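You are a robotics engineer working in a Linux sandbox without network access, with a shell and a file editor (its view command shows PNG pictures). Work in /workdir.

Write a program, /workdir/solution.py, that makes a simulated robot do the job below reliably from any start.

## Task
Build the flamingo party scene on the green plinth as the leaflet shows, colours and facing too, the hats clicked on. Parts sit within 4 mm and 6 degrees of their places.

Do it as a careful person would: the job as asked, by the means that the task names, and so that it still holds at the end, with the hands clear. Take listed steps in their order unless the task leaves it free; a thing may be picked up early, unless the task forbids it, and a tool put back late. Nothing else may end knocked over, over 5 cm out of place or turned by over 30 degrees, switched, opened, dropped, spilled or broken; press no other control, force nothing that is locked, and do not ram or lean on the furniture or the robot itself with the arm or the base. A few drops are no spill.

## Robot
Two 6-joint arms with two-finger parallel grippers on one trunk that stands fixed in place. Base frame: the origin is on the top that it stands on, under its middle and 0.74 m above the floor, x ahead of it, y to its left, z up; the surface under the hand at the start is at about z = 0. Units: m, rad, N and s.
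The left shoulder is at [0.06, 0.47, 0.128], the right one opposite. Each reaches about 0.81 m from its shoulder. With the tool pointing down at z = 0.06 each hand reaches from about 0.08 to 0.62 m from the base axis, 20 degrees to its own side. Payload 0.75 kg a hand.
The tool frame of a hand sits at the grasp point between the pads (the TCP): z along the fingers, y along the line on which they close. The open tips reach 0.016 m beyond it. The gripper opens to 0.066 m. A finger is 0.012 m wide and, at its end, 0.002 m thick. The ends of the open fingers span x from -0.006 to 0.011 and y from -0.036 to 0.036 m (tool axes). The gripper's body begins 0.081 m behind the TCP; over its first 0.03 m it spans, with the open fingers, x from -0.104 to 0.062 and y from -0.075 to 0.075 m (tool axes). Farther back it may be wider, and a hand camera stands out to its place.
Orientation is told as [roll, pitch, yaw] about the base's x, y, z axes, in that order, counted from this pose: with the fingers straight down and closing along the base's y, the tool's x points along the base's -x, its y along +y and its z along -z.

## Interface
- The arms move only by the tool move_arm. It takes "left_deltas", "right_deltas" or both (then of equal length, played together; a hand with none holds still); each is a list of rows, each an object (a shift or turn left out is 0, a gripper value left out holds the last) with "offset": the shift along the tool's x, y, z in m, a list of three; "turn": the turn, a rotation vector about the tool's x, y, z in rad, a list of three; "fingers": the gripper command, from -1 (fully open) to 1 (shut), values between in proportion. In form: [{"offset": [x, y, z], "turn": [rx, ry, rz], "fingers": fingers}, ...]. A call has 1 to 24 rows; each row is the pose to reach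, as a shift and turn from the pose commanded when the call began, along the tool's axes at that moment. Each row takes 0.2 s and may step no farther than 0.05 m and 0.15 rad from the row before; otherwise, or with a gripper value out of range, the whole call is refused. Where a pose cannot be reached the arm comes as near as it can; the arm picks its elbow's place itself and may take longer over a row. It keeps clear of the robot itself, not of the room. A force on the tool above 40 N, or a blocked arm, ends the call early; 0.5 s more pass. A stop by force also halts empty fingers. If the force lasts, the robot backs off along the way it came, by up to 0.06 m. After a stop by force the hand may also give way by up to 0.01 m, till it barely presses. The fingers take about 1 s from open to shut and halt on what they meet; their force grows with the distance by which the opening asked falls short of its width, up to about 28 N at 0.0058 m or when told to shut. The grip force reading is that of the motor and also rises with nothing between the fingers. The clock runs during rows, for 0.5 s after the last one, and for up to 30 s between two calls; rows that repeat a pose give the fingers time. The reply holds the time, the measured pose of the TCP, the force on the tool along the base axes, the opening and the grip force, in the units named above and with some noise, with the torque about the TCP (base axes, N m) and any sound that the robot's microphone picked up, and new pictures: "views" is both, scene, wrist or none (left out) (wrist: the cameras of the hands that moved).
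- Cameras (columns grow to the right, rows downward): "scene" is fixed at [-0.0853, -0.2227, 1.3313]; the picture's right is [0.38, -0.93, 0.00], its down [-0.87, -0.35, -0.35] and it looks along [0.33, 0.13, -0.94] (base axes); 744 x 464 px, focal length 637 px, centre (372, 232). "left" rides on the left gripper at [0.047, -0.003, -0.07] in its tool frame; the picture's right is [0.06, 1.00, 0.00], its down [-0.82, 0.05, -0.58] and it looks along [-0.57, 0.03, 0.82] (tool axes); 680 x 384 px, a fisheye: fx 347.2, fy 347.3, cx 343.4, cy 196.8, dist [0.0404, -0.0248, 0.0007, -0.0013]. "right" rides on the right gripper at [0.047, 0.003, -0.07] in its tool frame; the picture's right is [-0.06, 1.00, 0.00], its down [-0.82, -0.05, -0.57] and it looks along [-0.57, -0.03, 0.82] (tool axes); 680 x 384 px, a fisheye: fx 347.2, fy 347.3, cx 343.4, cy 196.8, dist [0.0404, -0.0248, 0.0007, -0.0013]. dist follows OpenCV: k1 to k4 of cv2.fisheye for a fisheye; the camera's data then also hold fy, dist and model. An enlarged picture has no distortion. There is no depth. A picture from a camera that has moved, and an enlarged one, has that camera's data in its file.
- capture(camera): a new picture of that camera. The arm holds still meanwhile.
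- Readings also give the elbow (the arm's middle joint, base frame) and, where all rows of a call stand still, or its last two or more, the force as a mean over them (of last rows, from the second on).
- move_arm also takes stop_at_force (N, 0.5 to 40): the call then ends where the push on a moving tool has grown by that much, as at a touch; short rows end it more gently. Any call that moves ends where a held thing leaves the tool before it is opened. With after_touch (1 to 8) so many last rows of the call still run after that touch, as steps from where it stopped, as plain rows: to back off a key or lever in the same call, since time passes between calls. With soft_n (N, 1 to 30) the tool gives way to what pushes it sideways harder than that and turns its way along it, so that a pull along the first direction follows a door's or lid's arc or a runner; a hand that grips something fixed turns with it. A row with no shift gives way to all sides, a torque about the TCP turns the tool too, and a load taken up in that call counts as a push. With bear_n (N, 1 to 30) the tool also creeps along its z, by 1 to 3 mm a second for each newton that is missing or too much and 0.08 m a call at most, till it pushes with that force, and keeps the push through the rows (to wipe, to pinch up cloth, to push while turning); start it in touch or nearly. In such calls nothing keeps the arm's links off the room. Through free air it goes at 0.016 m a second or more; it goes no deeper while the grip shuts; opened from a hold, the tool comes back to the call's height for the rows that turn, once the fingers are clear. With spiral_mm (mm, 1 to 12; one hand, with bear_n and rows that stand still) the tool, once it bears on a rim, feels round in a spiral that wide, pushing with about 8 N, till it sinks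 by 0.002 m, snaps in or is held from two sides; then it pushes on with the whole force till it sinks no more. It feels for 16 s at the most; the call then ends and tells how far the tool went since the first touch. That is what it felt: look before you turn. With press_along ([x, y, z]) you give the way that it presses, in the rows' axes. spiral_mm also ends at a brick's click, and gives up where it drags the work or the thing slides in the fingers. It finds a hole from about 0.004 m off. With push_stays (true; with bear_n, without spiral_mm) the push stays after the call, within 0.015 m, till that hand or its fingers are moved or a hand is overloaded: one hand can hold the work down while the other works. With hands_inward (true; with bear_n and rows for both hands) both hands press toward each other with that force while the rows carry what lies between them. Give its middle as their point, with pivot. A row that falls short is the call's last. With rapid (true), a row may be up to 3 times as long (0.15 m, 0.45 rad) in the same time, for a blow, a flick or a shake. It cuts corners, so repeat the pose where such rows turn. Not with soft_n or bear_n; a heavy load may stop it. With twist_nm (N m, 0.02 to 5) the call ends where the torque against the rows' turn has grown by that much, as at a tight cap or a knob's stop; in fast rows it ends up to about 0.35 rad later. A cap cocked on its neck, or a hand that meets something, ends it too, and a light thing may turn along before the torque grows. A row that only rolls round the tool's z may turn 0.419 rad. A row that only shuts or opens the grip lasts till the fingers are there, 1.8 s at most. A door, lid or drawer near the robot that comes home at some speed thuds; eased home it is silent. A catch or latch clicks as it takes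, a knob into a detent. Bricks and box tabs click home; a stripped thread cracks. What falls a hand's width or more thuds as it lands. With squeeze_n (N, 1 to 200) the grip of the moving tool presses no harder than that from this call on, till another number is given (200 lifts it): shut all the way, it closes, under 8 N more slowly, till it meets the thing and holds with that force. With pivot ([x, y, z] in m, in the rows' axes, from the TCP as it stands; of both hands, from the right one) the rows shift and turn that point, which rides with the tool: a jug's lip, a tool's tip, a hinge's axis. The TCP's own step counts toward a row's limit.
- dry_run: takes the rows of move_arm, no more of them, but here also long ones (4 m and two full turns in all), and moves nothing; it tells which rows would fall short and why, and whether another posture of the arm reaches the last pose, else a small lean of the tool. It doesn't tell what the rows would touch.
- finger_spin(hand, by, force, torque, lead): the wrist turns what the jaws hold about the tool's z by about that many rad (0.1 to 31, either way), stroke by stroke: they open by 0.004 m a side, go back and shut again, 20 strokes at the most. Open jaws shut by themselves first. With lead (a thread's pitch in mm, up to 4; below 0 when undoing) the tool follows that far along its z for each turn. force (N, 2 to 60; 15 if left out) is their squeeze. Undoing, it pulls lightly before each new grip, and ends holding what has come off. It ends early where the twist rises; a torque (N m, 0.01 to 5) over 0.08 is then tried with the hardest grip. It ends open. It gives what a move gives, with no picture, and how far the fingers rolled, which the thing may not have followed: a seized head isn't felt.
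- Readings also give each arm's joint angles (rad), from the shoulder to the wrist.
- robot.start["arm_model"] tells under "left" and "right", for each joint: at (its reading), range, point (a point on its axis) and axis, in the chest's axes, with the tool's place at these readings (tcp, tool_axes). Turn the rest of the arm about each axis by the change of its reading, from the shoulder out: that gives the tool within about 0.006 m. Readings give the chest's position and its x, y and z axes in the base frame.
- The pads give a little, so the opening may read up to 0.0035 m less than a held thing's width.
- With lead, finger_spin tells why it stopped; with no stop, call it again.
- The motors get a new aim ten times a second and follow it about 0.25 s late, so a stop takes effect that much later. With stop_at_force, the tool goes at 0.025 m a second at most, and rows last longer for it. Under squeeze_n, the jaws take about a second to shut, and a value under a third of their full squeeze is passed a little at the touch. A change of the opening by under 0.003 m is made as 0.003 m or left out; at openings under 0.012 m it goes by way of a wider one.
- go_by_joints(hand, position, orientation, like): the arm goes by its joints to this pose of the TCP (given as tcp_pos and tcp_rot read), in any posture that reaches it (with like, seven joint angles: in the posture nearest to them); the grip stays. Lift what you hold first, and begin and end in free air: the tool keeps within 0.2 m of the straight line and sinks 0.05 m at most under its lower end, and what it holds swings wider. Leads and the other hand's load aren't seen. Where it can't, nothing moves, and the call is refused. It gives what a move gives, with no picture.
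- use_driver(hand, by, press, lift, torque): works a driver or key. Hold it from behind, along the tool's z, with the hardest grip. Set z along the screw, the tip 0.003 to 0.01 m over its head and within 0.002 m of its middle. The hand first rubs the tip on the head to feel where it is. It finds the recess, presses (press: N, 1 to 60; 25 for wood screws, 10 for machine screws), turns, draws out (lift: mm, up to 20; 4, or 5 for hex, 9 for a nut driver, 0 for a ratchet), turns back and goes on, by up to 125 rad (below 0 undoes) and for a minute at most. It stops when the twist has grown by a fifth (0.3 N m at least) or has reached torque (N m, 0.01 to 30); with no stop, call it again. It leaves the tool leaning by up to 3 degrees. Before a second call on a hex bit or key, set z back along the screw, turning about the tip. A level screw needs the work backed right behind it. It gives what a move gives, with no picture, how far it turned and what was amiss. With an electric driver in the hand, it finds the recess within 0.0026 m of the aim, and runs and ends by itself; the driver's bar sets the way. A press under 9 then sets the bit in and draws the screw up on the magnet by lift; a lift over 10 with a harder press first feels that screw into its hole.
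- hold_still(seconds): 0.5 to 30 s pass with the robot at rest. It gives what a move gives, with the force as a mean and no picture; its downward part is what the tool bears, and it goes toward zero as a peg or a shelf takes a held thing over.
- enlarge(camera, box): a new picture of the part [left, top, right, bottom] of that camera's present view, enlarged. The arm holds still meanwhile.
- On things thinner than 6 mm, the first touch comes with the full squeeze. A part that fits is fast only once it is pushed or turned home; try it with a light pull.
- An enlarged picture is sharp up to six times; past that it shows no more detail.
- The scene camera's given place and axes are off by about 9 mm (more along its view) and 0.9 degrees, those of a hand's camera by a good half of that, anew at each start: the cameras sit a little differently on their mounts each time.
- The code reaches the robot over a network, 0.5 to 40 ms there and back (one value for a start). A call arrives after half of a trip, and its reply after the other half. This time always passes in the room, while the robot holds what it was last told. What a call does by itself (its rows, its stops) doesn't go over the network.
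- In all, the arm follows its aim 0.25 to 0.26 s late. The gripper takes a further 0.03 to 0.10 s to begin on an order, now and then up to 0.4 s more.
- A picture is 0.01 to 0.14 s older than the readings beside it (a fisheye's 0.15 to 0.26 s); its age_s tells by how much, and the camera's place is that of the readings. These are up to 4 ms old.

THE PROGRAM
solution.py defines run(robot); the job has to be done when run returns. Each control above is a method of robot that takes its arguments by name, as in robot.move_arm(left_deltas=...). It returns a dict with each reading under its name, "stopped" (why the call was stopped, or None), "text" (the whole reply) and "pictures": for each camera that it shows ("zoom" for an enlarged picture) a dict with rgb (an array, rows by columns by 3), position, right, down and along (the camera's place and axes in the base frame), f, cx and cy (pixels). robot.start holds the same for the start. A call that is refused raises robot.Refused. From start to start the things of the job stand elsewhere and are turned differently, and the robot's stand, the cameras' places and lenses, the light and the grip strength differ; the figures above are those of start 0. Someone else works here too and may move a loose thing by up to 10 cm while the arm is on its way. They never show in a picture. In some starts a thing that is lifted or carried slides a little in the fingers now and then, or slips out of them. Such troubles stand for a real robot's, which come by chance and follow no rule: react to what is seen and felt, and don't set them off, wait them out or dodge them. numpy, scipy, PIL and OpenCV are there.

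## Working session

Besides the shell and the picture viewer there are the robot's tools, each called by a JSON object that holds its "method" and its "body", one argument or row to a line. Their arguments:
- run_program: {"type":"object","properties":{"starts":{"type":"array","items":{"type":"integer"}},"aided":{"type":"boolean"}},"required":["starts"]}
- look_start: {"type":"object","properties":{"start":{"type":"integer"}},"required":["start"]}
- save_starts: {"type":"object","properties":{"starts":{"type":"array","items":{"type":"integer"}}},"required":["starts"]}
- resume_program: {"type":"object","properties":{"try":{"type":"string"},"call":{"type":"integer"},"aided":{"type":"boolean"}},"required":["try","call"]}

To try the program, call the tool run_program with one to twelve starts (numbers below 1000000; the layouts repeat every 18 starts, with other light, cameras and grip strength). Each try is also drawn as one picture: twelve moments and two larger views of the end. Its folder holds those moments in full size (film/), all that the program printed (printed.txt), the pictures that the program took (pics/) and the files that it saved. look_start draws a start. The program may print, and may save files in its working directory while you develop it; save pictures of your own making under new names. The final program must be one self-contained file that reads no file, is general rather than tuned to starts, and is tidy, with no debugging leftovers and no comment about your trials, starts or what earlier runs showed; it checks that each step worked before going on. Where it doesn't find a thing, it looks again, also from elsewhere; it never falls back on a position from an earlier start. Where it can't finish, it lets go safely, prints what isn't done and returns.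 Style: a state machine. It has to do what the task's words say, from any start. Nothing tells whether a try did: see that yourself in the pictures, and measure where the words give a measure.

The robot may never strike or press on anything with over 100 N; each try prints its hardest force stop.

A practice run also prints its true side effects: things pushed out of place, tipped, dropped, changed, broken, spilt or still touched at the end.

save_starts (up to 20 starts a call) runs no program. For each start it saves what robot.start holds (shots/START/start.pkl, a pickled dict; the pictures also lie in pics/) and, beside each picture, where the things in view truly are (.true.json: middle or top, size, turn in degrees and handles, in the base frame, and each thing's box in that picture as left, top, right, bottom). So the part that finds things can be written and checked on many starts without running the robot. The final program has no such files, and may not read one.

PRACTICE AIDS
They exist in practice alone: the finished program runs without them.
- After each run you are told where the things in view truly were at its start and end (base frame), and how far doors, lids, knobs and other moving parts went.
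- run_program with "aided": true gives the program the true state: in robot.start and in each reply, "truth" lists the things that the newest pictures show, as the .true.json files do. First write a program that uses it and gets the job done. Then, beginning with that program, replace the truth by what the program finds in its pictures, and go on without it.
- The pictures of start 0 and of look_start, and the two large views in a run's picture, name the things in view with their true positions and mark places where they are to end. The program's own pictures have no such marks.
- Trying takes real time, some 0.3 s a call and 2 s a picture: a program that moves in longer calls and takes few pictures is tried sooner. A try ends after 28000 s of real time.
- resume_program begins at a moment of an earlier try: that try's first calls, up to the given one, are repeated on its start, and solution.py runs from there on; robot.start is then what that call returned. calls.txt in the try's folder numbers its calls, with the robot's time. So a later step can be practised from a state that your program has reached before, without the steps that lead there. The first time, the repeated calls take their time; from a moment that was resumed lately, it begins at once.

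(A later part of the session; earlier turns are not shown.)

```bash
cd /workdir && cat src/d_arm.py src/e_plinth.py
```

```text
# -------------------------------------------------------------------- arms

class Arm:
    """One arm. Its joint angles q are the true ones: the readings plus calibrated offsets."""

    def __init__(self, robot, side):
        self.robot, self.side, self.other = robot, side, None
        self.lens = robot.start["pictures"][side]
        self.given_mount = inv(read_tool(robot.start, side)) @ camera_pose(self.lens)
        self.mount, self.offsets, self.base = self.given_mount, np.zeros(6), np.eye(4)
        self.blind = np.zeros(self.lens["rgb"].shape[:2], "u1")
        self.gains = white_balance([self.lens["rgb"]])
        self.aim = None     # the commanded joint angles, while they are known
        self.read(robot.start)

    @property
    def q(self):
        return self.reading + self.offsets

    @property
    def tool(self):
        return self.tool_at(self.q)

    def tool_at(self, q):
        return self.base @ forward(self.side, q)[2]

    def joints_for(self, T):
        return inverse(self.side, inv(self.base) @ T)

    def read(self, reply):
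        self.reading = inverse(self.side, read_tool(reply, self.side))
        self.opening = reply[self.side + "_grip_width"]
        self.reply = reply

    def call(self, control, **arguments):
        try:
            reply = getattr(self.robot, control)(**arguments)
        except self.robot.Refused as refusal:
            raise Setback(f"{control} was refused: {refusal}") from refusal
        self.read(reply)
        self.other.read(reply)
        return reply

    def anchor(self):
        """Rows count from the commanded pose; this call makes that pose a known one."""
        aim = self.reading + friction_lag(self.side, self.reading, 0)
        T = forward(self.side, aim)[2]
        angles = Rotation.from_matrix(T[:3, :3] @ FINGERS_DOWN).as_euler("xyz")
        self.call("go_by_joints", hand=self.side, position=T[:3, 3].tolist(), orientation=angles.tolist(),
                  like=list(self.reply[self.side + "_joint angles"]))
        self.aim = aim

    def aim_for(self, q, way):
        return q - self.offsets + friction_lag(self.side, q, way)

    def steps(self, a, b, pace=1.0):
        """Aims from a to b, as far apart as rows may be."""
        for n in itertools.count(1):
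            aims = np.linspace(a, b, n + 1)
            T = forward(self.side, aims)[2]
            shift, spin = norm(to_twist(inv(T[:-1]) @ T[1:]).reshape(-1, 2, 3), axis=2).max(0)
            if shift < 0.048 * pace and spin < 0.145 * pace:
                return list(aims[1:])

    def move(self, twists, **options):
        """One call of rows, given as twists from the commanded pose."""
        rows = [{"offset": t[:3].tolist(), "turn": t[3:].tolist()} for t in twists]
        return self.call("move_arm", **{self.side + "_deltas": rows}, **options)

    def send(self, aims, **options):
        """Plays the aims as rows. If the arm is stopped on the way, the commanded pose is lost."""
        for i in range(0, len(aims), 24):
            twists = to_twist(inv(forward(self.side, self.aim)[2]) @ forward(self.side, aims[i:i + 24])[2])
            self.aim = None
            reply = self.move(twists, **options)
            if reply["stopped"] or "out of reach" in reply["text"]:
                raise Setback(f"the {self.side} arm was stopped: {reply['stopped'] or 'out of reach'}")
            self.aim = aims[i:i + 24][-1]

    def follow(self, *legs, pace=1.0, hold=1):
        """Moves through legs of joint angles, pausing after each so as not to cut the corner."""
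        if self.aim is None:
            self.anchor()
        aims, start = [self.aim], self.q
        for leg in map(np.atleast_2d, legs):
            for q in leg:
                aims += self.steps(aims[-1], self.aim_for(q, np.clip((q - start) / 0.005, -1, 1)), pace)
            aims, start = aims + aims[-1:], leg[-1]
        self.send(aims[1:-1] + aims[-1:] * hold)

    def grip(self, opening):
        """Opens the fingers so wide; 0 shuts them with all their force."""
        row = {"fingers": float(np.clip(1 - 2 * opening / OPEN, -1, 1))}
        self.call("move_arm", **{self.side + "_deltas": [row] * 2})

    def in_sight(self, points):
        """Whether points, given in the camera's frame, show beside the open fingers."""
        size = np.array(self.blind.shape[::-1])
        pixels = np.round(to_pixels(self.lens, points)).astype(int)
        within = pixels.clip(0, size - 1)
        return (pixels == within).all(-1) & (self.blind[within[..., 1], within[..., 0]] == 0)

    def look(self):
        return View(self, self.robot.capture(camera=self.side)["pictures"][self.side])

    def zoom(self, points):
        """An enlarged picture that holds the points."""
        pixels = to_pixels(self.lens, apply(inv(self.tool @ self.mount), points))
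        size = np.array(self.lens["rgb"].shape[1::-1])
        half = np.clip(np.ptp(pixels, axis=0).max() / 2, 57, size[1] / 2)
        middle = np.clip((pixels.min(0) + pixels.max(0)) / 2, half, size - half)
        frame_box = [int(v) for v in np.r_[middle - half, middle + half]]
        return View(self, self.robot.enlarge(camera=self.side, box=frame_box)["pictures"]["zoom"])

    def sighting(self, target, azimuth, elevation, distance, roll=0.0, above=0.25):
        """Joint angles from which the camera sees the target, so far above the picture's middle."""
        eye = pose(target - heading(azimuth, -elevation) * np.asarray(distance)[..., None])
        level = pose(axes=np.c_[Y, Z, X])
        camera = eye @ turn(2, azimuth) @ turn(1, elevation) @ level @ turn(2, roll) @ turn(0, -above)
        return self.joints_for(camera @ inv(self.mount))

    def boxes(self, q=None):
        """This arm as obstacles."""
        elbow, wrist, tool = forward(self.side, self.q if q is None else q)
        shoulder = SHOULDERS[self.side]
        return np.vstack([capsule(shoulder * [1, 1, 0], shoulder, 0.07), capsule(shoulder, elbow, 0.06),
                          capsule(elbow, wrist, 0.045), moved(self.base @ tool, hand_boxes(self.opening))])


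# --------------------------------------------- the plinth, and calibration on it
# Plinth frame: middle of its top, x to its back, y to the left as seen from its front.

PLINTH_HALF = np.array([62, 126]) * MM
PLINTH_TOP = 26 * MM
SLOTS = np.array([[-46, 62, 2.4, 15.5], [-46, -62, 2.4, 15.5], [-18, 0, 2.4, 15.5], [12, 36, 2.4, 15.5],
                  [12, -34, 2.4, 15.5], [46, 0, 2.4, 50.5], [-46, 17, 8.75, 8.75], [-46, -17, 8.75, 8.75]]) * MM
HOLES = np.array([[-26, 110], [-2, 82], [-2, -82], [-26, -110], [22, 112], [44, 85], [44, -85], [22, -112]]) * MM
HOLE_RADIUS = 2.9 * MM
# The corners at the open fingers' ends that a hand's own camera sees, in the tool frame.
FINGER_CORNERS = np.array([[7.8, -33.3, 16], [-2, -33.3, 16], [7.8, 33.3, 16], [-2, 33.3, 16]]) * MM


def plinth_rims():
    """Points on the rims of the plinth's top, with the directions that lead onto the top."""
    points, onto = [], []
    for x, y, *half in np.r_[SLOTS, [[0, 0, *PLINTH_HALF]]]:
        outer = half[0] == PLINTH_HALF[0]
        for k, sign in itertools.product((0, 1), (-1, 1)):
            count = 20 // (k + 1) if outer else int(np.clip(half[1 - k] / (2 * MM), 2, 16))
            across, along = np.eye(3)[k] * sign, np.eye(3)[1 - k]
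            for t in np.linspace(-1, 1, count + 2)[1:-1]:
                points.append([x, y, 0] + across * half[k] + along * t * half[1 - k])
                onto.append(-across if outer else across)
    for (x, y), outward in itertools.product(HOLES, heading(np.arange(12) * 30 * DEG)):
        points.append([x, y, 0] + HOLE_RADIUS * outward)
        onto.append(outward)
    return np.array(points), np.array(onto)


RIMS, ONTO_TOP = plinth_rims()


def scan_lines(view, pixels, normals, reach):
    """The colours along each pixel's normal, at half-pixel steps."""
    steps = np.arange(-reach - 3, reach + 3.1, 0.5)
    along = normals[:, None, ::-1] * [1, -1]
    line = pixels[:, None] + steps[:, None] * normals[:, None]
    return steps, sum(view.sample(line + k * along) for k in (-0.7, 0, 0.7)) / 3


def strongest(steps, strength, score):
    """Where along each line the score peaks, to a fraction of a step, and that step's index."""
    i = np.argmax(score[:, 6:-6], 1) + 6
    a, b, c = (strength[np.arange(len(i)), i + k] for k in (-1, 0, 1))
    return steps[i] + 0.5 * np.clip(0.5 * (a - c) / np.minimum(a - 2 * b + c, -1e-9), -1, 1), i, (b >= a) & (b >= c)


def image_normals(view, points, tangents, outward, T=None):
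    pixels = view.project(points, T)
    normals = unit((view.project(points + 1e-4 * tangents, T) - pixels)[:, ::-1] * [1, -1])
    side = np.sum((view.project(points + 1e-4 * outward, T) - pixels) * normals, 1)
    return pixels, normals * np.where(side < 0, -1, 1)[:, None]


def find_rims(view, T, reach, usable):
    """The rims as seen by a camera at about T in the plinth frame."""
    points, onto = RIMS[usable], ONTO_TOP[usable]
    pixels, normals = image_normals(view, points, np.cross(onto, Z), onto, T)
    steps, colours = scan_lines(view, pixels, normals, reach)
    rise = 2 * ndimage.gaussian_filter1d(colours[..., 1], 1.5, axis=1, order=1)
    green = is_paint(colours, "green")
    shift, i, peaked = strongest(steps, rise, rise * np.roll(green, -4, 1))
    n = np.arange(len(i))
    good = peaked & (rise[n, i] > 4) & green[n, i + 4] & view.inside(pixels, reach + 3)
    return points[good], (pixels + shift[:, None] * normals)[good], normals[good]


def robust_fit(residuals, size, scale, prior=None, rounds=4):
    """Small parameters that null the residuals; also their information and the residuals left."""
    x = np.zeros(size)
    prior = prior or (lambda v: v)
    for _ in range(rounds):
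        r, p = residuals(x), prior(x)
        J = np.stack([residuals(x + d) - r for d in 1e-6 * np.eye(size)], 1) / 1e-6
        P = np.stack([prior(x + d) - p for d in 1e-6 * np.eye(size)], 1) / 1e-6
        weighted = J.T / (scale ** 2 + r ** 2)
        information = weighted @ J + P.T @ P
        x = x - np.linalg.solve(information, weighted @ r + P.T @ p)
    return x, information, residuals(x)


def fit_camera(view, T, reaches, usable, slack):
    """Refines the camera's pose T in the plinth frame; slack is how far off that may be."""
    guess = T
    for reach in reaches:
        points, pixels, normals = find_rims(view, T, reach, usable)
        x, information, left = robust_fit(
            lambda v: np.sum((view.project(points, T @ from_twist(v)) - pixels) * normals, 1), 6, reach / 5,
            lambda v: to_twist(inv(guess) @ T @ from_twist(v)) / slack)
        T = T @ from_twist(x)
    return T, information, int(np.sum(np.abs(left) < 0.35 * reach))


def top_map(view, T, half=(0.13, 0.19)):
    """The view redrawn in the plane z = 0 as seen from T, one pixel to a millimetre."""
    x, y = np.meshgrid(*(np.arange(-h, h, MM) for h in half), indexing="ij")
    pixels = view.project(np.dstack([x, y, 0 * x]), T)
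    return view.sample(pixels) * view.inside(pixels, 0)[..., None]


def match_openings(view, T):
    """Pairs the dark spots in the green with the plinth's openings: a score and a better T."""
    rgb = top_map(view, T)
    green = is_paint(rgb, "green")
    if green.sum() < 8000:
        return 0, T
    green &= rgb[..., 1] > 0.75 * np.median(rgb[green, 1])
    contours, tree = cv2.findContours(green.astype("u1"), cv2.RETR_CCOMP, cv2.CHAIN_APPROX_NONE)
    spots = np.array([c[:, 0, ::-1].mean(0) - np.array(green.shape) / 2 for c, links in zip(contours, tree[0])
                      if links[3] >= 0 and cv2.contourArea(c) > 15]).reshape(-1, 2)[:40] * MM
    if len(spots) < 6:
        return 0, T
    model = np.r_[SLOTS[:, :2], HOLES]
    turned = model @ turn(2, np.arange(-0.14, 0.15, 0.02))[:, :2, :2]
    offsets = spots[:, None] - turned[:, None]
    best, distances = 0, None
    for offset in offsets:
        trials = norm(offset - offset.reshape(-1, 1, 1, 2), axis=-1)
        scores = np.exp(-(trials.min(2) / (5 * MM)) ** 2).sum(1)
        if scores.max() > best:
            best, distances = scores.max(), trials[scores.argmax()]
    paired = distances.min(1) < 9 * MM
    points = np.pad(model[distances.argmin(1)[paired]], ((0, 0), (0, 1)))
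    pixels = view.project(np.pad(spots[paired], ((0, 0), (0, 1))), T)
    x = robust_fit(lambda v: (view.project(points, T @ from_twist(v)) - pixels).ravel(), 6, 2.0,
                   lambda v: v / 0.04, rounds=8)[0]
    return best, T @ from_twist(x)


def rough_plinth(views):
    """The plinth's pose from the green patches of its size; its front shows in its openings."""
    found = []
    for view in views:
        green = (view.paints & bit("green") > 0).astype("u1")
        contours = cv2.findContours(green, cv2.RETR_EXTERNAL, cv2.CHAIN_APPROX_NONE)[0]
        for contour in sorted(contours, key=len)[-3:]:
            outline = view.at_height(contour[:, 0], PLINTH_TOP)[:, :2].astype("f4")
            middle, size, angle = cv2.minAreaRect(outline)
            misfit = norm(np.sort(size) - 2 * PLINTH_HALF)
            found.append((misfit, middle, (angle + 90 * (size[0] > size[1])) * DEG, view))
    found = [f for f in sorted(found, key=lambda f: f[0])[:3] if f[0] < 0.05]
    if not found:
        raise Setback("the green plinth was not seen")
    guesses = [pose((*middle, PLINTH_TOP)) @ turn(2, angle + flip)
               for _, middle, angle, _ in found for flip in (0, np.pi)]
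    return max(guesses, key=lambda P: sum(match_openings(f[3], inv(P) @ f[3].T)[0] for f in found))


def find_fingers(arm, views):
    """The fingers are what stays dark in all of a hand's views. Gives FINGER_CORNERS' pixels."""
    brightest = np.max([view.rgb[..., 0] for view in views if view.arm is arm], 0).astype("f4")
    arm.blind = cv2.dilate((brightest < np.percentile(brightest, [10, 85]).mean()).astype("u1"), np.ones((5, 5)))
    large = cv2.resize(brightest, None, fx=4, fy=4, interpolation=cv2.INTER_CUBIC)
    expected = to_pixels(arm.lens, apply(inv(arm.mount), FINGER_CORNERS)).reshape(2, 2, 2)
    corners = []
    for (u, v), inward in zip((4 * expected.mean(1)).astype(int), (1, -1)):
        patch = large[v - 240:v + 240, u - 280:u + 280]
        labels = ndimage.label(patch < np.percentile(patch, [3, 60]).mean())[0]
        spots = np.argwhere(labels == np.bincount(labels[labels > 0]).argmax())[:, ::-1] + [u - 280, v - 240]
        for direction in ((0.7 * inward, -0.7), (inward, 0.07)):
            corners.append((spots[np.argsort(spots @ direction)[-6:]].mean(0) + 0.5) / 4 - 0.5)
    return np.array(corners)


def calibrate(arms, views):
    """Finds the arms' joint offsets, camera mounts and bases, and the plinth's pose, from the views."""
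    for arm in arms:
        arm.gains = white_balance([view.lens["rgb"] for view in views if view.arm is arm])
    for view in views:
        view.develop()
    first = rough_plinth(views)
    corners = {arm: find_fingers(arm, views) for arm in arms}
    per_arm = np.r_[15, 8, 8, 40, 30, 40, [4] * 3, [6] * 3, 1.5, 1.5, 1, 6, 6, 1]
    spread = np.r_[per_arm, per_arm, 50, 50, 0.3, 0.3, 0.3, 200] / 1000
    sightings = []

    def adopt(x):
        for arm, own in zip(arms, x[:-6].reshape(2, 3, 6)):
            foot = pose(SHOULDERS[arm.side])
            arm.offsets, arm.mount = own[0], arm.given_mount @ from_twist(own[1])
            arm.base = foot @ from_twist(own[2]) @ inv(foot)
        return first @ from_twist(x[-6:])

    def residuals(x):
        plinth = adopt(x)
        result = [x / spread]
        for arm in arms:
            result.append(2 * (to_pixels(arm.lens, apply(inv(arm.mount), FINGER_CORNERS)) - corners[arm]).ravel())
            own = [s for s in sightings if s[0].arm is arm]
            if own:
                cameras = arm.tool_at([s[0].reading + arm.offsets for s in own]) @ arm.mount
                errors = to_twist(inv(plinth @ [s[1] for s in own]) @ cameras)
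                result += [s[2] @ error for s, error in zip(own, errors)]
        return np.concatenate(result)

    x = np.zeros(len(spread))
    for rough in (True, False):
        plinth, sightings = adopt(x), []
        for view in views:
            view.place()
            T = inv(plinth) @ view.T
            score, T = match_openings(view, T) if rough else (np.inf, T)
            if score > 5:
                T, information, count = fit_camera(view, T, (4, 3, 2), view.covers(RIMS, T), 0.02)
                if count > 100:
                    doubt = inv(information) + np.diag(np.repeat([0.2 * MM, 0.0006], 3) ** 2)
                    sightings.append((view, T, inv(np.linalg.cholesky(doubt))))
        x = least_squares(residuals, x, loss="soft_l1", f_scale=2, x_scale=spread, max_nfev=25).x
    if min(sum(s[0].arm is arm for s in sightings) for arm in arms) < 4:
        raise Setback("the plinth was seen too seldom to calibrate on")
    plinth = adopt(x)
    for view in views:
        view.place()
    return plinth
```

```bash
cd /workdir && cat src/f_shapes.py src/g_seeing.py src/h_scene.py
```

```text
# ------------------------------------------------------------ the kit's parts
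# A part's frame: origin in the middle of its foot, z up along it; flat parts lie in its yz plane.
# Measures are given in mm. The paint "own" stands for the part's colour.

@dataclass
class Piece:
    """A convex solid: its corners, its paint, and the obstacle that it makes."""
    corners: np.ndarray
    paint: str
    box: np.ndarray


def lathed(profile, paint="own", y=0):
    """A piece turned from (height, radius) pairs."""
    height, radius = np.array(profile).T * MM
    rings = heading(np.arange(20) * 18 * DEG) * radius[:, None, None] + height[:, None, None] * Z + y * MM * Y
    length = np.ptp(height)
    rounding = min(radius.max() if length > 1.5 * radius.max() else 0.6 * radius.max(), length / 2)
    half = np.array([radius.max(), radius.max(), length / 2]) - rounding
    return Piece(rings.reshape(-1, 3), paint, box(pose((0, y * MM, height.min() + length / 2)), half, rounding))


def cut(outline, paint="own", thickness=4):
    """A piece cut from a board along an outline of (y, z) pairs."""
    outline = np.array(outline, "f4")
    corners = np.array([(x, *point) for x in (-thickness / 2, thickness / 2) for point in outline]) * MM
    middle, size, angle = cv2.minAreaRect(outline)
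    T = pose(np.r_[0, middle] * MM) @ turn(0, angle * DEG)
    return Piece(corners, paint, box(T, np.r_[thickness, size] / 2 * MM))


def oblong(left, right, bottom, top):
    return [(left, bottom), (right, bottom), (right, top), (left, top)]


def oval(y, z, half_width, half_height):
    return heading(np.arange(24) * 15 * DEG)[:, :2] * (half_width, half_height) + (y, z)


def strip(a, b, width):
    side = unit(np.subtract(b, a)[::-1] * (1, -1)) * width / 2
    return [a + side, b + side, b - side, a - side]


@dataclass
class Shape:
    kind: str
    pieces: list
    heart: tuple    # the middle of its thickest coloured stretch (y, z), and the radius there
    marks: list     # points that show a paint: position, the way that they face or 0, paint
    holds: list     # where the fingers may close: place (y, z), width, turn about z or None for any, cost
    turns: int      # how many turns about z leave it alike; 0 for all
    depth: float    # how deep it goes into its seat

    def __post_init__(self):
        self.girth, self.heart = self.heart[2] * MM, np.r_[0, self.heart[:2]] * MM
        self.depth *= MM
        self.boxes = np.vstack([piece.box for piece in self.pieces])
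        self.corners = np.vstack([piece.corners for piece in self.pieces])
        self.starts = np.cumsum([len(piece.corners) for piece in self.pieces])[:-1]
        self.height = self.corners[:, 2].max()
        self.balls = np.vstack([balls_of(row) for row in self.boxes])
        self.mark_points, self.mark_normals = (np.array([np.broadcast_to(m[k], 3) for m in self.marks]) for k in (0, 1))
        self.mark_points = self.mark_points * MM


def balls_of(row):
    """Balls (x, y, z, radius) that fill a rounded box."""
    radius = row[15] + row[12:15].min()
    core = row[12:15] - row[12:15].min()
    spacing = max(5 * MM, core.max() / 6)
    points = np.stack(combinations(*(np.linspace(-h, h, 1 + int(np.ceil(2 * h / spacing - 0.2))) * (h > 0.5 * MM)
                                     for h in core)), -1)
    return np.c_[points @ row[3:12].reshape(3, 3).T + row[:3], np.full(len(points), radius)]


def balloon(kind, length):
    neck = length - 28.5
    head = [(2, 2.5), (5.8, 6.4), (11.2, 9.3), (17.1, 10.3), (22.2, 9.6), (26.8, 6.4), (28.3, 2.5)]
    pieces = [lathed([(0, 1.45), (1.6, 2.5), (neck, 2.5)], "wood"), lathed([(neck, 3.4), (neck + 2, 2.4)]),
              lathed([(neck + height, radius) for height, radius in head])]
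    marks = [((0, 0, neck + height), 0, "own") for height in (3, 7, 17, 25)]
    marks += [((0, 0, height), 0, "wood") for height in np.linspace(4, neck - 4, 5)]
    holds = [((0, neck + 17), 20.5, None, 0)] + [((0, height), 5, None, 2) for height in (neck - 10, neck - 22, 10)]
    return Shape(kind, pieces, (0, neck + 17, 10), marks, holds, 0, 14)


def flamingo(kind, legs, body, tail, neck, head, peg):
    pieces = [cut(oblong(-15, 15, 0, 15.5)), cut(oval(*body)), cut(tail), cut(oval(*head, 7, 7))]
    pieces += [cut(oblong(y - 2, y + 2, 15.5, body[1] - body[3] + 2)) for y in legs]
    pieces += [cut(strip(np.array(a), np.array(b), 7.5)) for a, b in zip(neck, neck[1:] + [head])]
    pieces += [cut(np.add([(5, -3), (13, -8), (14, -1), (5, 4)], head), None),
               lathed([(peg[1] - 8.5, 2), (peg[1] - 1.2, 2), (peg[1], 1)], "wood", peg[0])]
    spots = [(body[0] + 0.8 * body[2], body[1]), (body[0] - body[2], body[1] - 3), (body[0], body[1] - 0.75 * body[3]),
             *neck[1:], (head[0] - 3, head[1]), *((y, z) for y in legs for z in (25, 38))]
    holds = [(spot, 4, 90, cost) for spot, cost in ((body[:2], 0), (neck[1], 1.5), (head, 2))]
    return Shape(kind, pieces, (*body[:2], 8), [((0, *spot), 0, "own") for spot in spots], holds, 1, 14)


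def bunch():
    rounds = [(-15.5, 23.5), (-5.5, 22), (5.5, 22.5), (15.5, 23.5), (-8, 35), (8, 35)]
    pieces = [cut(oblong(-15, 15, 0, 16))] + [cut(oval(*middle, 8.6, 9)) for middle in rounds]
    marks = [((0, y, z), 0, "own") for y, z in ((-21, 23), (21, 23), (-10, 40), (10, 40), (0, 27), (-8, 18), (8, 18))]
    return Shape("bunch", pieces, (0, 27, 8), marks, [((0, 31), 4, 90, 0), ((0, 23.5), 48, 0, 4)], 1, 14)


def present():
    corners = [(x * a, y * b, 13.75 + z * c) for x, y, z in itertools.product((-1, 1), repeat=3)
               for a, b, c in np.array([8, 8, 13.75]) - 0.6 * (1 - np.eye(3))]
    pieces = [Piece(np.array(corners) * MM, "own", box(pose(14 * MM * Z), np.array([8, 8, 14]) * MM))]
    marks = [((0, 0, 28), Z, "white"), ((0, 0, 0), -Z, "own")]
    for normal in (X, Y, -X, -Y):
        marks += [(8 * normal + 23 * Z, normal, "white"), (8 * normal + 5 * Z, normal, "own")]
        marks += [(8 * normal + 5 * np.cross(normal, Z) + height * Z, normal, "own") for height in (3, 25)]
    return Shape("present", pieces, (0, 13, 8), marks, [((0, 22), 16, 0, 0), ((0, 22), 16, 90, 0)], 4, 10)


def hat():
    pieces = [lathed([(0, 8), (9.4, 8)]), lathed([(9.4, 7.5), (25.5, 1.4)]),
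              lathed([(25.3, 1.5), (26.7, 2.85), (29.1, 2.85), (31, 0.7)], "white")]
    marks = [((0, 0, height), 0, "own") for height in (1, 8, 15, 19, 22)] + [((0, 0, 28), 0, "white")]
    return Shape("hat", pieces, (0, 7, 7), marks, [((0, 5), 16, None, 0)], 0, 8)


def backdrop():
    pieces = [cut(oblong(-50, 50, 0, 14), "beige"), cut(oblong(-65, 65, 14, 166), "beige")]
    marks = [((0, y, z), 0, "beige") for y in (-61, 0, 61) for z in (19, 100, 162)]
    return Shape("backdrop", pieces, (0, 90, 30), marks, [((y, 140), 4, 90, abs(y) / 20) for y in (-35, 0, 35)], 1, 14)


@dataclass(eq=False)
class Part:
    colour: str
    shape: Shape
    seat: np.ndarray        # the mouth of its seat, on the plinth or on its bearer
    bearer: "Part" = None
    T: np.ndarray = None    # where it was last seen
    seated: bool = False

    def __str__(self):
        return f"{self.colour} {self.shape.kind}"

    @property
    def heart(self):
        return apply(self.T, self.shape.heart)[0]

    def paint(self, name):
        return self.colour if name == "own" else name


def kit():
    """The parts in the leaflet's order."""
    def seat(spot, angle=0):
        return pose((*spot[:2], 0)) @ turn(2, angle * DEG)

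    short, tall = balloon("short balloon", 74), balloon("tall balloon", 113)
    pegs = (15.5, 118), (14, 106)
    large = flamingo("flamingo", (-7, 3), (-2, 61, 21, 13), [(-30, 52), (-17, 53), (-20, 64)],
                     [(14, 66), (19, 78), (10, 92)], (15, 103), pegs[0])
    small = flamingo("flamingo", (-5, 4), (-2, 56, 18.5, 11), [(-25, 48), (-14, 49), (-17, 59)],
                     [(12, 60), (17, 70), (9, 82)], (13, 92), pegs[1])
    flamingos = [Part("pink", large, seat(SLOTS[3], 180)), Part("orange", small, seat(SLOTS[4]))]
    return ([Part(colour, present(), seat(slot)) for colour, slot in zip(("teal", "blue"), SLOTS[6:])]
            + [Part(colour, bunch(), seat(SLOTS[i])) for colour, i in (("pink", 2), ("yellow", 0), ("purple", 1))]
            + [Part(colour, short, seat(HOLES[i]))
               for colour, i in (("pink", 1), ("yellow", 2), ("orange", 0), ("purple", 3))]
            + flamingos
            + [Part(colour, hat(), pose(np.r_[0, peg] * MM), bearer)
               for colour, peg, bearer in zip(("yellow", "teal"), pegs, flamingos)]
            + [Part(colour, tall, seat(HOLES[i]))
               for colour, i in (("purple", 5), ("yellow", 4), ("orange", 6), ("pink", 7))]
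            + [Part("beige", backdrop(), seat(SLOTS[5]))])


# ------------------------------------------------------------- seeing the parts

def outline(shape, T, view, spacing):
    """Points on the shape's outline in the view, the way that it runs there, and their pieces."""
    corners = apply(T, shape.corners)
    pixels = view.project(corners).astype("f4")
    hulls = [cv2.convexHull(flat, returnPoints=False)[:, 0] + start
             for flat, start in zip(np.split(pixels, shape.starts), np.r_[0, shape.starts])]
    a, b = np.concatenate(hulls), np.concatenate([np.roll(hull, -1) for hull in hulls])
    owner = np.repeat(np.arange(len(hulls)), [len(hull) for hull in hulls])
    lengths = norm(pixels[b] - pixels[a], axis=1) + 1e-6
    normals = (pixels[b] - pixels[a])[:, ::-1] * [1, -1] / lengths[:, None]
    ends = np.cumsum(lengths)
    stations = np.arange(0, ends[-1], max(spacing, ends[-1] / 400))
    edge = np.searchsorted(ends, stations)
    share = ((ends[edge] - stations) / lengths[edge])[:, None]
    points = share * corners[a[edge]] + (1 - share) * corners[b[edge]]
    beside = share * pixels[a[edge]] + (1 - share) * pixels[b[edge]] + 1.5 * normals[edge]
    beyond = beside @ normals.T - np.sum(pixels[a] * normals, 1)
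    free = (np.maximum.reduceat(beyond, np.flatnonzero(np.diff(owner, prepend=-1)), axis=1) > 0).all(1)
    return points[free], unit(corners[b] - corners[a])[edge[free]], owner[edge[free]]


def find_edges(part, T, view, obstacles, reach):
    """Looks across the outline for the part's edges. Gives the outline's points, the normals of the
    planes of sight through them, how far along these the edges lie, how clear they are, and the count."""
    size = view.pixel_size(apply(T, part.shape.heart)[0])
    points, tangents, owner = outline(part.shape, T, view, max(1.2 * MM / size, 2.5))
    wanted = np.array([bit(part.paint(p.paint)) if p.paint else 0 for p in part.shape.pieces])[owner]
    rays = unit(points - view.eye)
    planes = unit(np.cross(tangents, rays))
    keep = (wanted > 0) & view.sees(points - 3 * MM * rays, obstacles)
    points, tangents, planes, wanted = points[keep], tangents[keep], planes[keep], wanted[keep]
    pixels, normals = image_normals(view, points, tangents, planes)
    scale = np.sum((view.project(points + 1e-4 * planes) - pixels) * normals, 1) / 1e-4
    reach = int(np.clip(np.ceil(reach / size), 2, 30))
    steps, colours = scan_lines(view, pixels, normals, reach)
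    slope = 2 * norm(ndimage.gaussian_filter1d(colours, 1.5, axis=1, order=1), axis=2)
    painted = paints_of(colours) & wanted[:, None] > 0
    within, without = np.roll(painted, 3, 1) | np.roll(painted, 5, 1), np.roll(painted, -4, 1)
    score = np.sqrt(slope) * within * np.where(without, 0.25, 1) * np.exp(-0.5 * (steps / reach) ** 2)
    score *= (slope >= np.roll(slope, 1, 1)) & (slope >= np.roll(slope, -1, 1)) & (slope > 4)
    shift, i, _ = strongest(steps, slope, score)
    n = np.arange(len(i))
    good = score[n, i] > np.where(wanted & (bit("wood") | bit("beige")), 0.3, 1.5)
    clarity = np.where(without[n, i], np.minimum(slope[n, i] / 20, 1), 1)
    return points[good], planes[good], (shift / scale)[good], clarity[good], len(points)


@dataclass
class Fit:
    T: np.ndarray
    doubt: np.ndarray   # covariance of a shift and a turn about the part's heart, in base axes
    support: float      # the share of the outline that lies on edges
    shifts: np.ndarray  # how far off the part appears in each view


def fit_outline(part, T, views, obstacles, reaches=(5, 3, 1.5), slack=(6 * MM, 0.15)):
    """Moves the part till its outline lies on the views' edges. Each view may be off by its play."""
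    prior = np.diag(np.repeat(slack, 3) ** -2.0)
    moved_by, view_shifts = np.zeros(6), np.zeros((len(views), 3))
    for reach in reaches:
        pivot = apply(T, part.shape.heart)[0]
        found = [find_edges(part, shifted(T, shift), view, obstacles, reach * MM)
                 for view, shift in zip(views, view_shifts)]
        which = np.repeat(np.arange(len(views)), [len(f[0]) for f in found])
        points, planes, distances, clarity = (np.concatenate([f[k] for f in found]) for k in range(4))
        noise = np.array([0.15 * MM + 0.5 * view.pixel_size(pivot) for view in views])[which]
        J = np.zeros((len(points), len(views) + 2, 3))
        J[:, 0], J[:, 1] = planes, np.cross(points - pivot, planes)
        J[np.arange(len(points)), which + 2] = planes
        J = J.reshape(len(points), 3 * len(views) + 6)
        stiffness = block_diag(prior, *(np.eye(3) / view.play ** 2 for view in views))
        now, step = np.r_[moved_by, view_shifts.ravel()], np.zeros(J.shape[1])
        for leniency in (0.5, 0.25, 0.12, 0.06, 0.0):
            spread = noise + leniency * reach * MM
            weights = 0.3 * clarity / (noise ** 2 * (1 + ((distances - J @ step) / spread) ** 2) ** 2)
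            information = (J.T * weights) @ J + stiffness
            step = np.linalg.solve(information, J.T @ (weights * distances) - stiffness @ now)
        T = pose(pivot) @ from_twist(step[:6]) @ pose(-pivot) @ T
        moved_by, view_shifts = moved_by + step[:6], view_shifts + step[6:].reshape(-1, 3)
    on_edges = clarity @ (np.abs(distances - J @ step) < 2 * noise)
    return Fit(T, inv(information)[:6, :6], on_edges / (10 + sum(f[4] for f in found)), view_shifts)


def likeness(part, poses, views, obstacles):
    """For each pose, the share of the part's marks that show their paint."""
    shape = part.shape
    points, normals = apply(poses, shape.mark_points), shape.mark_normals @ np.swapaxes(poses[..., :3, :3], -1, -2)
    wanted = np.array([bit(part.paint(mark[2])) for mark in shape.marks])
    hits, looks = 0.5, 1.0
    for view in views:
        facing = np.sum(normals * unit(view.eye - points), -1)
        shown = ((facing > 0.35) | (facing == 0)) & view.sees(points, obstacles)
        hits = hits + (shown & (view.lookup(points, view.paints) & wanted > 0)).sum(-1)
        looks = looks + shown.sum(-1)
    return hits / looks


def find_spots(colour, views, obstacles):
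    """The middles of thick things of the colour, the thickest first."""
    points, depths = [np.zeros((0, 3))], []
    for view in views:
        ribbon = int(view.lens["f"] / (34 if colour in ("teal", "blue") else 70)) | 1
        mask = cv2.medianBlur((view.paints & bit(colour) > 0).astype("u1"), 3)
        mask = cv2.morphologyEx(mask, cv2.MORPH_CLOSE, np.ones((ribbon, ribbon)))
        cv2.drawContours(mask, cv2.findContours(mask, cv2.RETR_EXTERNAL, cv2.CHAIN_APPROX_SIMPLE)[0], -1, 1, -1)
        depth = cv2.GaussianBlur(cv2.distanceTransform(mask, cv2.DIST_L2, 3), (5, 5), 0)
        depths.append(depth)
        peaks = ((depth > 2) & (depth == cv2.dilate(depth, np.ones((15, 15))))).astype("u1")
        for pixel in cv2.connectedComponentsWithStats(peaks)[3][1:]:
            line = view.at_height(pixel, np.arange(0.004, 0.135, 0.002)[:, None])
            radius = depth[int(pixel[1]), int(pixel[0])] * view.pixel_size(line)
            points.append(line[(radius > 2.5 * MM) & (radius < 16 * MM) & (norm(line - view.eye, axis=1) < 0.6)])
    points = np.concatenate(points)
    points = points[gaps(obstacles, points) > 1 * MM]

    def thickness(places):
        total, seen, count = 0.0, 0, 0.5
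        for view, depth in zip(views, depths):
            shown = view.covers(places) & (norm(places - view.eye, axis=-1) < 0.55)
            radius = np.minimum(view.lookup(places, depth) * view.pixel_size(places), 11 * MM) * shown
            total, seen, count = total + radius, seen + (radius > 1.5 * MM), count + shown
        return total / count * (seen >= 2)

    spots, scores = [], thickness(points)
    nudges = np.stack(combinations(*[np.arange(-4, 5, 2) * MM] * 3), -1)
    while len(spots) < 12 and scores.max(initial=0) > 1.8 * MM:
        start = points[scores.argmax()]
        around = thickness(start + nudges)
        weights = np.maximum(around - 0.85 * around.max(), 0)
        spots.append(start + weights @ nudges / weights.sum())
        scores[norm(points - start, axis=1) < 19 * MM] = 0
    return spots


def resting_poses(shape, spot):
    """The ways that a part may stand or lie with its heart at the spot."""
    if shape.turns == 0:
        count = 72 if shape.height > 0.05 else 24
        yaw, lean, roll = combinations(np.arange(count) * 360 / count, (60, 72, 82, 92, 103), 0)
        yaw, lean, roll = np.r_[0, yaw], np.r_[0, lean], np.r_[0, roll]
    else:
        ways = ((0, 0), (180, 0), (90, 0)) if shape.turns == 4 else ((0, 0), (90, 0), (-90, 0), (65, 0), (-65, 0))
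        yaw, way = combinations(np.arange(0, 360, 10), np.arange(len(ways)))
        lean, roll = np.array(ways)[way].T
    return pose(spot) @ turn(2, yaw * DEG) @ turn(1, lean * DEG) @ turn(2, roll * DEG) @ pose(-shape.heart)


def shows_text(T, views):
    """Whether the backdrop's front, at the pose T, has the lettering on it."""
    y, z = combinations(np.arange(-34, 35), np.arange(137, 157))
    patch = apply(T, np.c_[0 * y - 2, y, z] * MM)
    facing = [view for view in views if view.covers(patch).all()]
    if not facing:
        return True
    view = max(facing, key=lambda v: abs(unit(v.eye - patch[0]) @ T[:3, 0]) / v.pixel_size(patch[0]))
    dark, usual = np.percentile(view.sample(view.project(patch))[:, 1], (4, 70))
    return (dark < 0.82 * usual) == ((view.eye - patch[0]) @ T[:3, 0] < 0)


# ---------------------------------------------------------------- the scene

MAT_TOP, RACK_TOP, CLUTTER_TOP = 6 * MM, 22 * MM, 135 * MM


def votes(views, points, *paints):
    """How many views cover each point, and how many of them show each of the paints there."""
    counts = np.zeros((1 + len(paints),) + points.shape[:-1], "u1")
    for view in views:
        shown = view.covers(points) & (norm(points - view.eye, axis=-1) < 0.5)
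        bits = view.lookup(points, view.paints)
        counts += np.array([shown] + [shown & (bits & paint > 0) for paint in paints])
    return counts


def blocks(mask, cell, corner, top, least_area, trim=1):
    """Boxes that stand on the table under the mask's large patches."""
    mask = cv2.morphologyEx(mask.astype("u1"), cv2.MORPH_CLOSE, np.ones((3, 3)))
    mask = cv2.morphologyEx(mask, cv2.MORPH_OPEN, np.ones((11, 11)))
    found = [np.zeros((0, 16))]
    for contour in cv2.findContours(mask, cv2.RETR_EXTERNAL, cv2.CHAIN_APPROX_NONE)[0]:
        if cv2.contourArea(contour) * cell ** 2 > least_area:
            points = contour[:, 0, ::-1] * cell + corner
            angle = cv2.minAreaRect(points.astype("f4"))[2] * DEG
            low, high = np.percentile(points @ turn(2, angle)[:2, :2], (trim, 100 - trim), axis=0)
            T = turn(2, angle) @ pose(np.r_[(low + high) / 2, top / 2])
            found.append(box(T, np.r_[high - low + cell, top] / 2))
    return np.vstack(found)


def find_leaflet(views, plinth):
    """The leaning plane behind the plinth in which the views agree on the leaflet's green drawings."""
    across, up = combinations(np.arange(-0.3, 0.3, 0.008), np.arange(0.03, 0.36, 0.008))
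    sheet = np.c_[0 * up, across, up]
    views = [view for view in views if view.T[:3, 2] @ plinth[:3, 0] > 0.1]

    def plane(foot, lean):
        return plinth @ pose((foot, 0, -PLINTH_TOP)) @ turn(1, lean)

    def agreement(place):
        seen, green = votes(views, apply(plane(*place), sheet), bit("green")).astype(float)
        return np.sum(green * (green - 1)) / (np.sum(green * (seen - 1)) + 100)

    best = max(itertools.product(np.arange(0.14, 0.32, 0.02), np.arange(0.1, 0.6, 0.15)), key=agreement)
    for step in (0.01, 0.005):
        best = max((np.add(best, (i * step, j * step * 8)) for i in (-1, 0, 1) for j in (-1, 0, 1)), key=agreement)
    seen, green = votes(views, apply(plane(*best), sheet), bit("green"))
    drawn = across[(green > 1) & (green > 0.5 * seen)]
    left, right = (drawn.max() + 0.05, drawn.min() - 0.05) if len(drawn) > 50 else (0.3, -0.3)
    return box(plane(*best) @ pose((0.05, (left + right) / 2, 0.2)), (0.052, (left - right) / 2, 0.22))


class Scene:
    """What is known about the table: the plinth, the furniture and the parts."""

    def __init__(self, plinth, views):
        self.plinth, self.parts = plinth, kit()
        cell, corner = 2.5 * MM, np.array([0.08, -0.5])
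        x, y = np.meshgrid(np.arange(0.08, 0.6, cell), np.arange(-0.5, 0.5, cell), indexing="ij")
        self.leaflet = find_leaflet(views, plinth)
        table = np.dstack([x, y, 0 * x])
        in_front = (table - self.leaflet[0, :3]) @ self.leaflet[0, 3:12:3] < -0.055
        seen, dark, white = votes(views, table + MAT_TOP * Z, bit("dark"), bit("white"))
        self.mat = blocks((seen > 0) & (white < 0.5 * seen) & (dark > white) & in_front, cell, corner, MAT_TOP, 0.04)
        seen, wood, ground = votes(views, table + RACK_TOP * Z, bit("wood"), bit("dark") | bit("green"))
        self.racks = blocks((wood > 0.3 * seen) & (ground < 0.15 * seen) & (wood > 1), cell, corner, RACK_TOP, 0.008, 9)
        seen, cloth = votes(views, table + 0.04 * Z, bit("yellow") | bit("blue") | bit("teal"))
        clutter = blocks(cloth > 0.4 * seen, cell, corner, CLUTTER_TOP, 0.004)
        clutter[:, 12:14] += 0.02
        slab = box(plinth @ pose(-PLINTH_TOP / 2 * Z), (*PLINTH_HALF, PLINTH_TOP / 2))
        self.floors = np.vstack([box(pose(-0.1 * Z), (2, 2, 0.1)), self.mat, self.racks, slab])
        room = [box(pose((1.72, 0, 0)), (1, 2, 2)), capsule(0 * Z, 1.3 * Z, 0.055)]
        room += [box(pose((0, y, 0)), (2, 1, 2)) for y in (-1.63, 1.63)]
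        room += [box(pose(foot * [1, 1, 0]), (0.1, 0.1, 0.03)) for foot in SHOULDERS.values()]
        self.furniture = np.vstack([self.floors, self.leaflet, clutter, *room])

    def things(self, *without):
        """The parts that are known to be somewhere, as obstacles."""
        return np.vstack([np.zeros((0, 16))] + [moved(part.T, part.shape.boxes) for part in self.parts
                                                if part.T is not None and part not in without])

    def obstacles(self, *without):
        return np.r_[self.furniture, self.things(*without)]

    def mouth(self, part):
        return (part.bearer.T if part.bearer else self.plinth) @ part.seat

    def goal(self, part):
        return self.mouth(part) @ pose(-part.shape.depth * Z)

    def could_rest(self, shape, poses, leeway):
        """Whether a part at each pose would touch something below without lying in it."""
        balls = apply(poses, shape.balls[:, :3])
        clear = gaps(self.floors, balls, shape.balls[:, 3], 0.05)
        plugged = (poses[..., 2, 2] > 0.97) & (np.abs(poses[..., 2, 3] - 10 * MM) < 4 * MM + leeway)
        return plugged | ((clear.min(-1) > -leeway) & (clear.min(-1) < leeway + 0.012))

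    def try_at(self, part, spot, views):
        """The pose at the spot in which the part looks most like the views, and how much it does."""
        others = self.obstacles(part, *(p for p in self.parts if p.T is not None and norm(p.heart - spot) < 0.012))
        views = [view for view in views if view.sees(spot + 0.008 * unit(view.eye - spot), others)]
        views = sorted(views, key=lambda view: view.pixel_size(spot))[:7]
        poses = resting_poses(part.shape, spot)
        poses = poses[self.could_rest(part.shape, poses, 7 * MM)]
        best = (0.0, None)
        if len(views) < 2 or not len(poses):
            return best
        scores = likeness(part, poses, views, self.floors) + 0.3 * (poses[:, 2, 2] > 0.99)
        for _ in range(4):
            if scores.max() < max(0.55, best[0]):
                break
            first = poses[scores.argmax()]
            T = fit_outline(part, first, views, others, (6, 4, 3), (5 * MM, 0.07)).T
            fit = fit_outline(part, T, views, others, (2.5, 1.5))
            if self.could_rest(part.shape, fit.T, 4 * MM):
                best = max(best, (likeness(part, fit.T, views, others) * fit.support, fit.T), key=lambda b: b[0])
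            alike = [0, 2] if part.shape.turns == 1 else [2]
            scores[(np.sum(poses[:, :3, alike] * first[:3, alike], 1) > np.cos(20 * DEG)).all(1)] = 0
        return best

    def try_in_racks(self, part, views):
        """The backdrop has no telling colour: it is looked for standing anywhere in a rack."""
        others, poses = self.obstacles(part), []
        for rack in self.racks:
            for k in (0, 1):
                x, y = combinations(np.arange(-rack[12 + k], rack[12 + k], 0.005), np.arange(-0.02, 0.021, 0.005))
                foot = pose((*rack[:2], RACK_TOP - part.shape.depth), rack[3:12].reshape(3, 3))
                poses += list(foot @ turn(2, k * np.pi / 2) @ pose(np.c_[x, y, 0 * x]))
        if not poses:
            return 0.0, None
        T = poses[likeness(part, np.array(poses), views, others).argmax()]
        views = [view for view in views if view.covers(apply(T, part.shape.heart))[0]]
        if len(views) < 2:
            return 0.0, None
        fit = fit_outline(part, T, views, others, (6, 4, 2.5, 2), (5 * MM, 0.04))
        return 1.5 * fit.support, fit.T if shows_text(fit.T, views) else fit.T @ turn(2, np.pi)

    def find(self, parts, views):
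        """Looks for the parts in the views. Those that aren't found are left without a pose."""
        for part in parts:
            part.T = None
        for colour in sorted({part.colour for part in parts}, reverse=True):
            wanted = [part for part in parts if part.colour == colour]
            unlike = [part for part in self.parts if part.colour != colour]
            if colour == "beige":
                trials = [(*self.try_in_racks(part, views), part) for part in wanted]
            else:
                spots = [spot for spot in find_spots(colour, views, self.furniture)
                         if gaps(self.things(*unlike), spot[None])[0] > 3 * MM]
                trials = [(*self.try_at(part, spot, views), part) for part in wanted for spot in spots]
            for score, T, part in sorted(trials, key=lambda trial: -trial[0]):
                if score > 0.35 and part.T is None:
                    if gaps(self.things(*unlike), apply(T, part.shape.heart))[0] > 2 * MM:
                        part.T, part.score = self.tidied(part.shape, T), score

    def tidied(self, shape, T):
        """Of the poses that look the same: a lying round part's level one, a bunch's that faces the front."""
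        if shape.turns == 0:
            return pose(T[:3, 3], frame(T[:3, 2], -Z if T[2, 2] < 0.95 else X))
        return T @ turn(2, np.pi) if shape.kind == "bunch" and T[:3, 0] @ self.plinth[:3, 0] < 0 else T

    def register(self, view, things):
        """Corrects a close view's pose by the plinth's rims in it. Tells how many of them it met."""
        rims = apply(self.plinth, RIMS)
        usable = view.sees(rims + 0.5 * MM * Z, things + 1.5 * MM * np.eye(16)[15])
        size = view.pixel_size(rims[usable]).mean() if usable.any() else 1.0
        reaches = [int(np.clip(reach * MM / size, 2, 30)) for reach in (3.5, 2, 1, 0.5)]
        T, _, count = fit_camera(view, inv(self.plinth) @ view.T, reaches, usable, np.repeat([1.5 * MM, 0.005], 3))
        if count > max(10, 0.3 * usable.sum()):
            view.T, view.play = self.plinth @ T, 0.15 * MM
        return count / (usable.sum() + 1)
```

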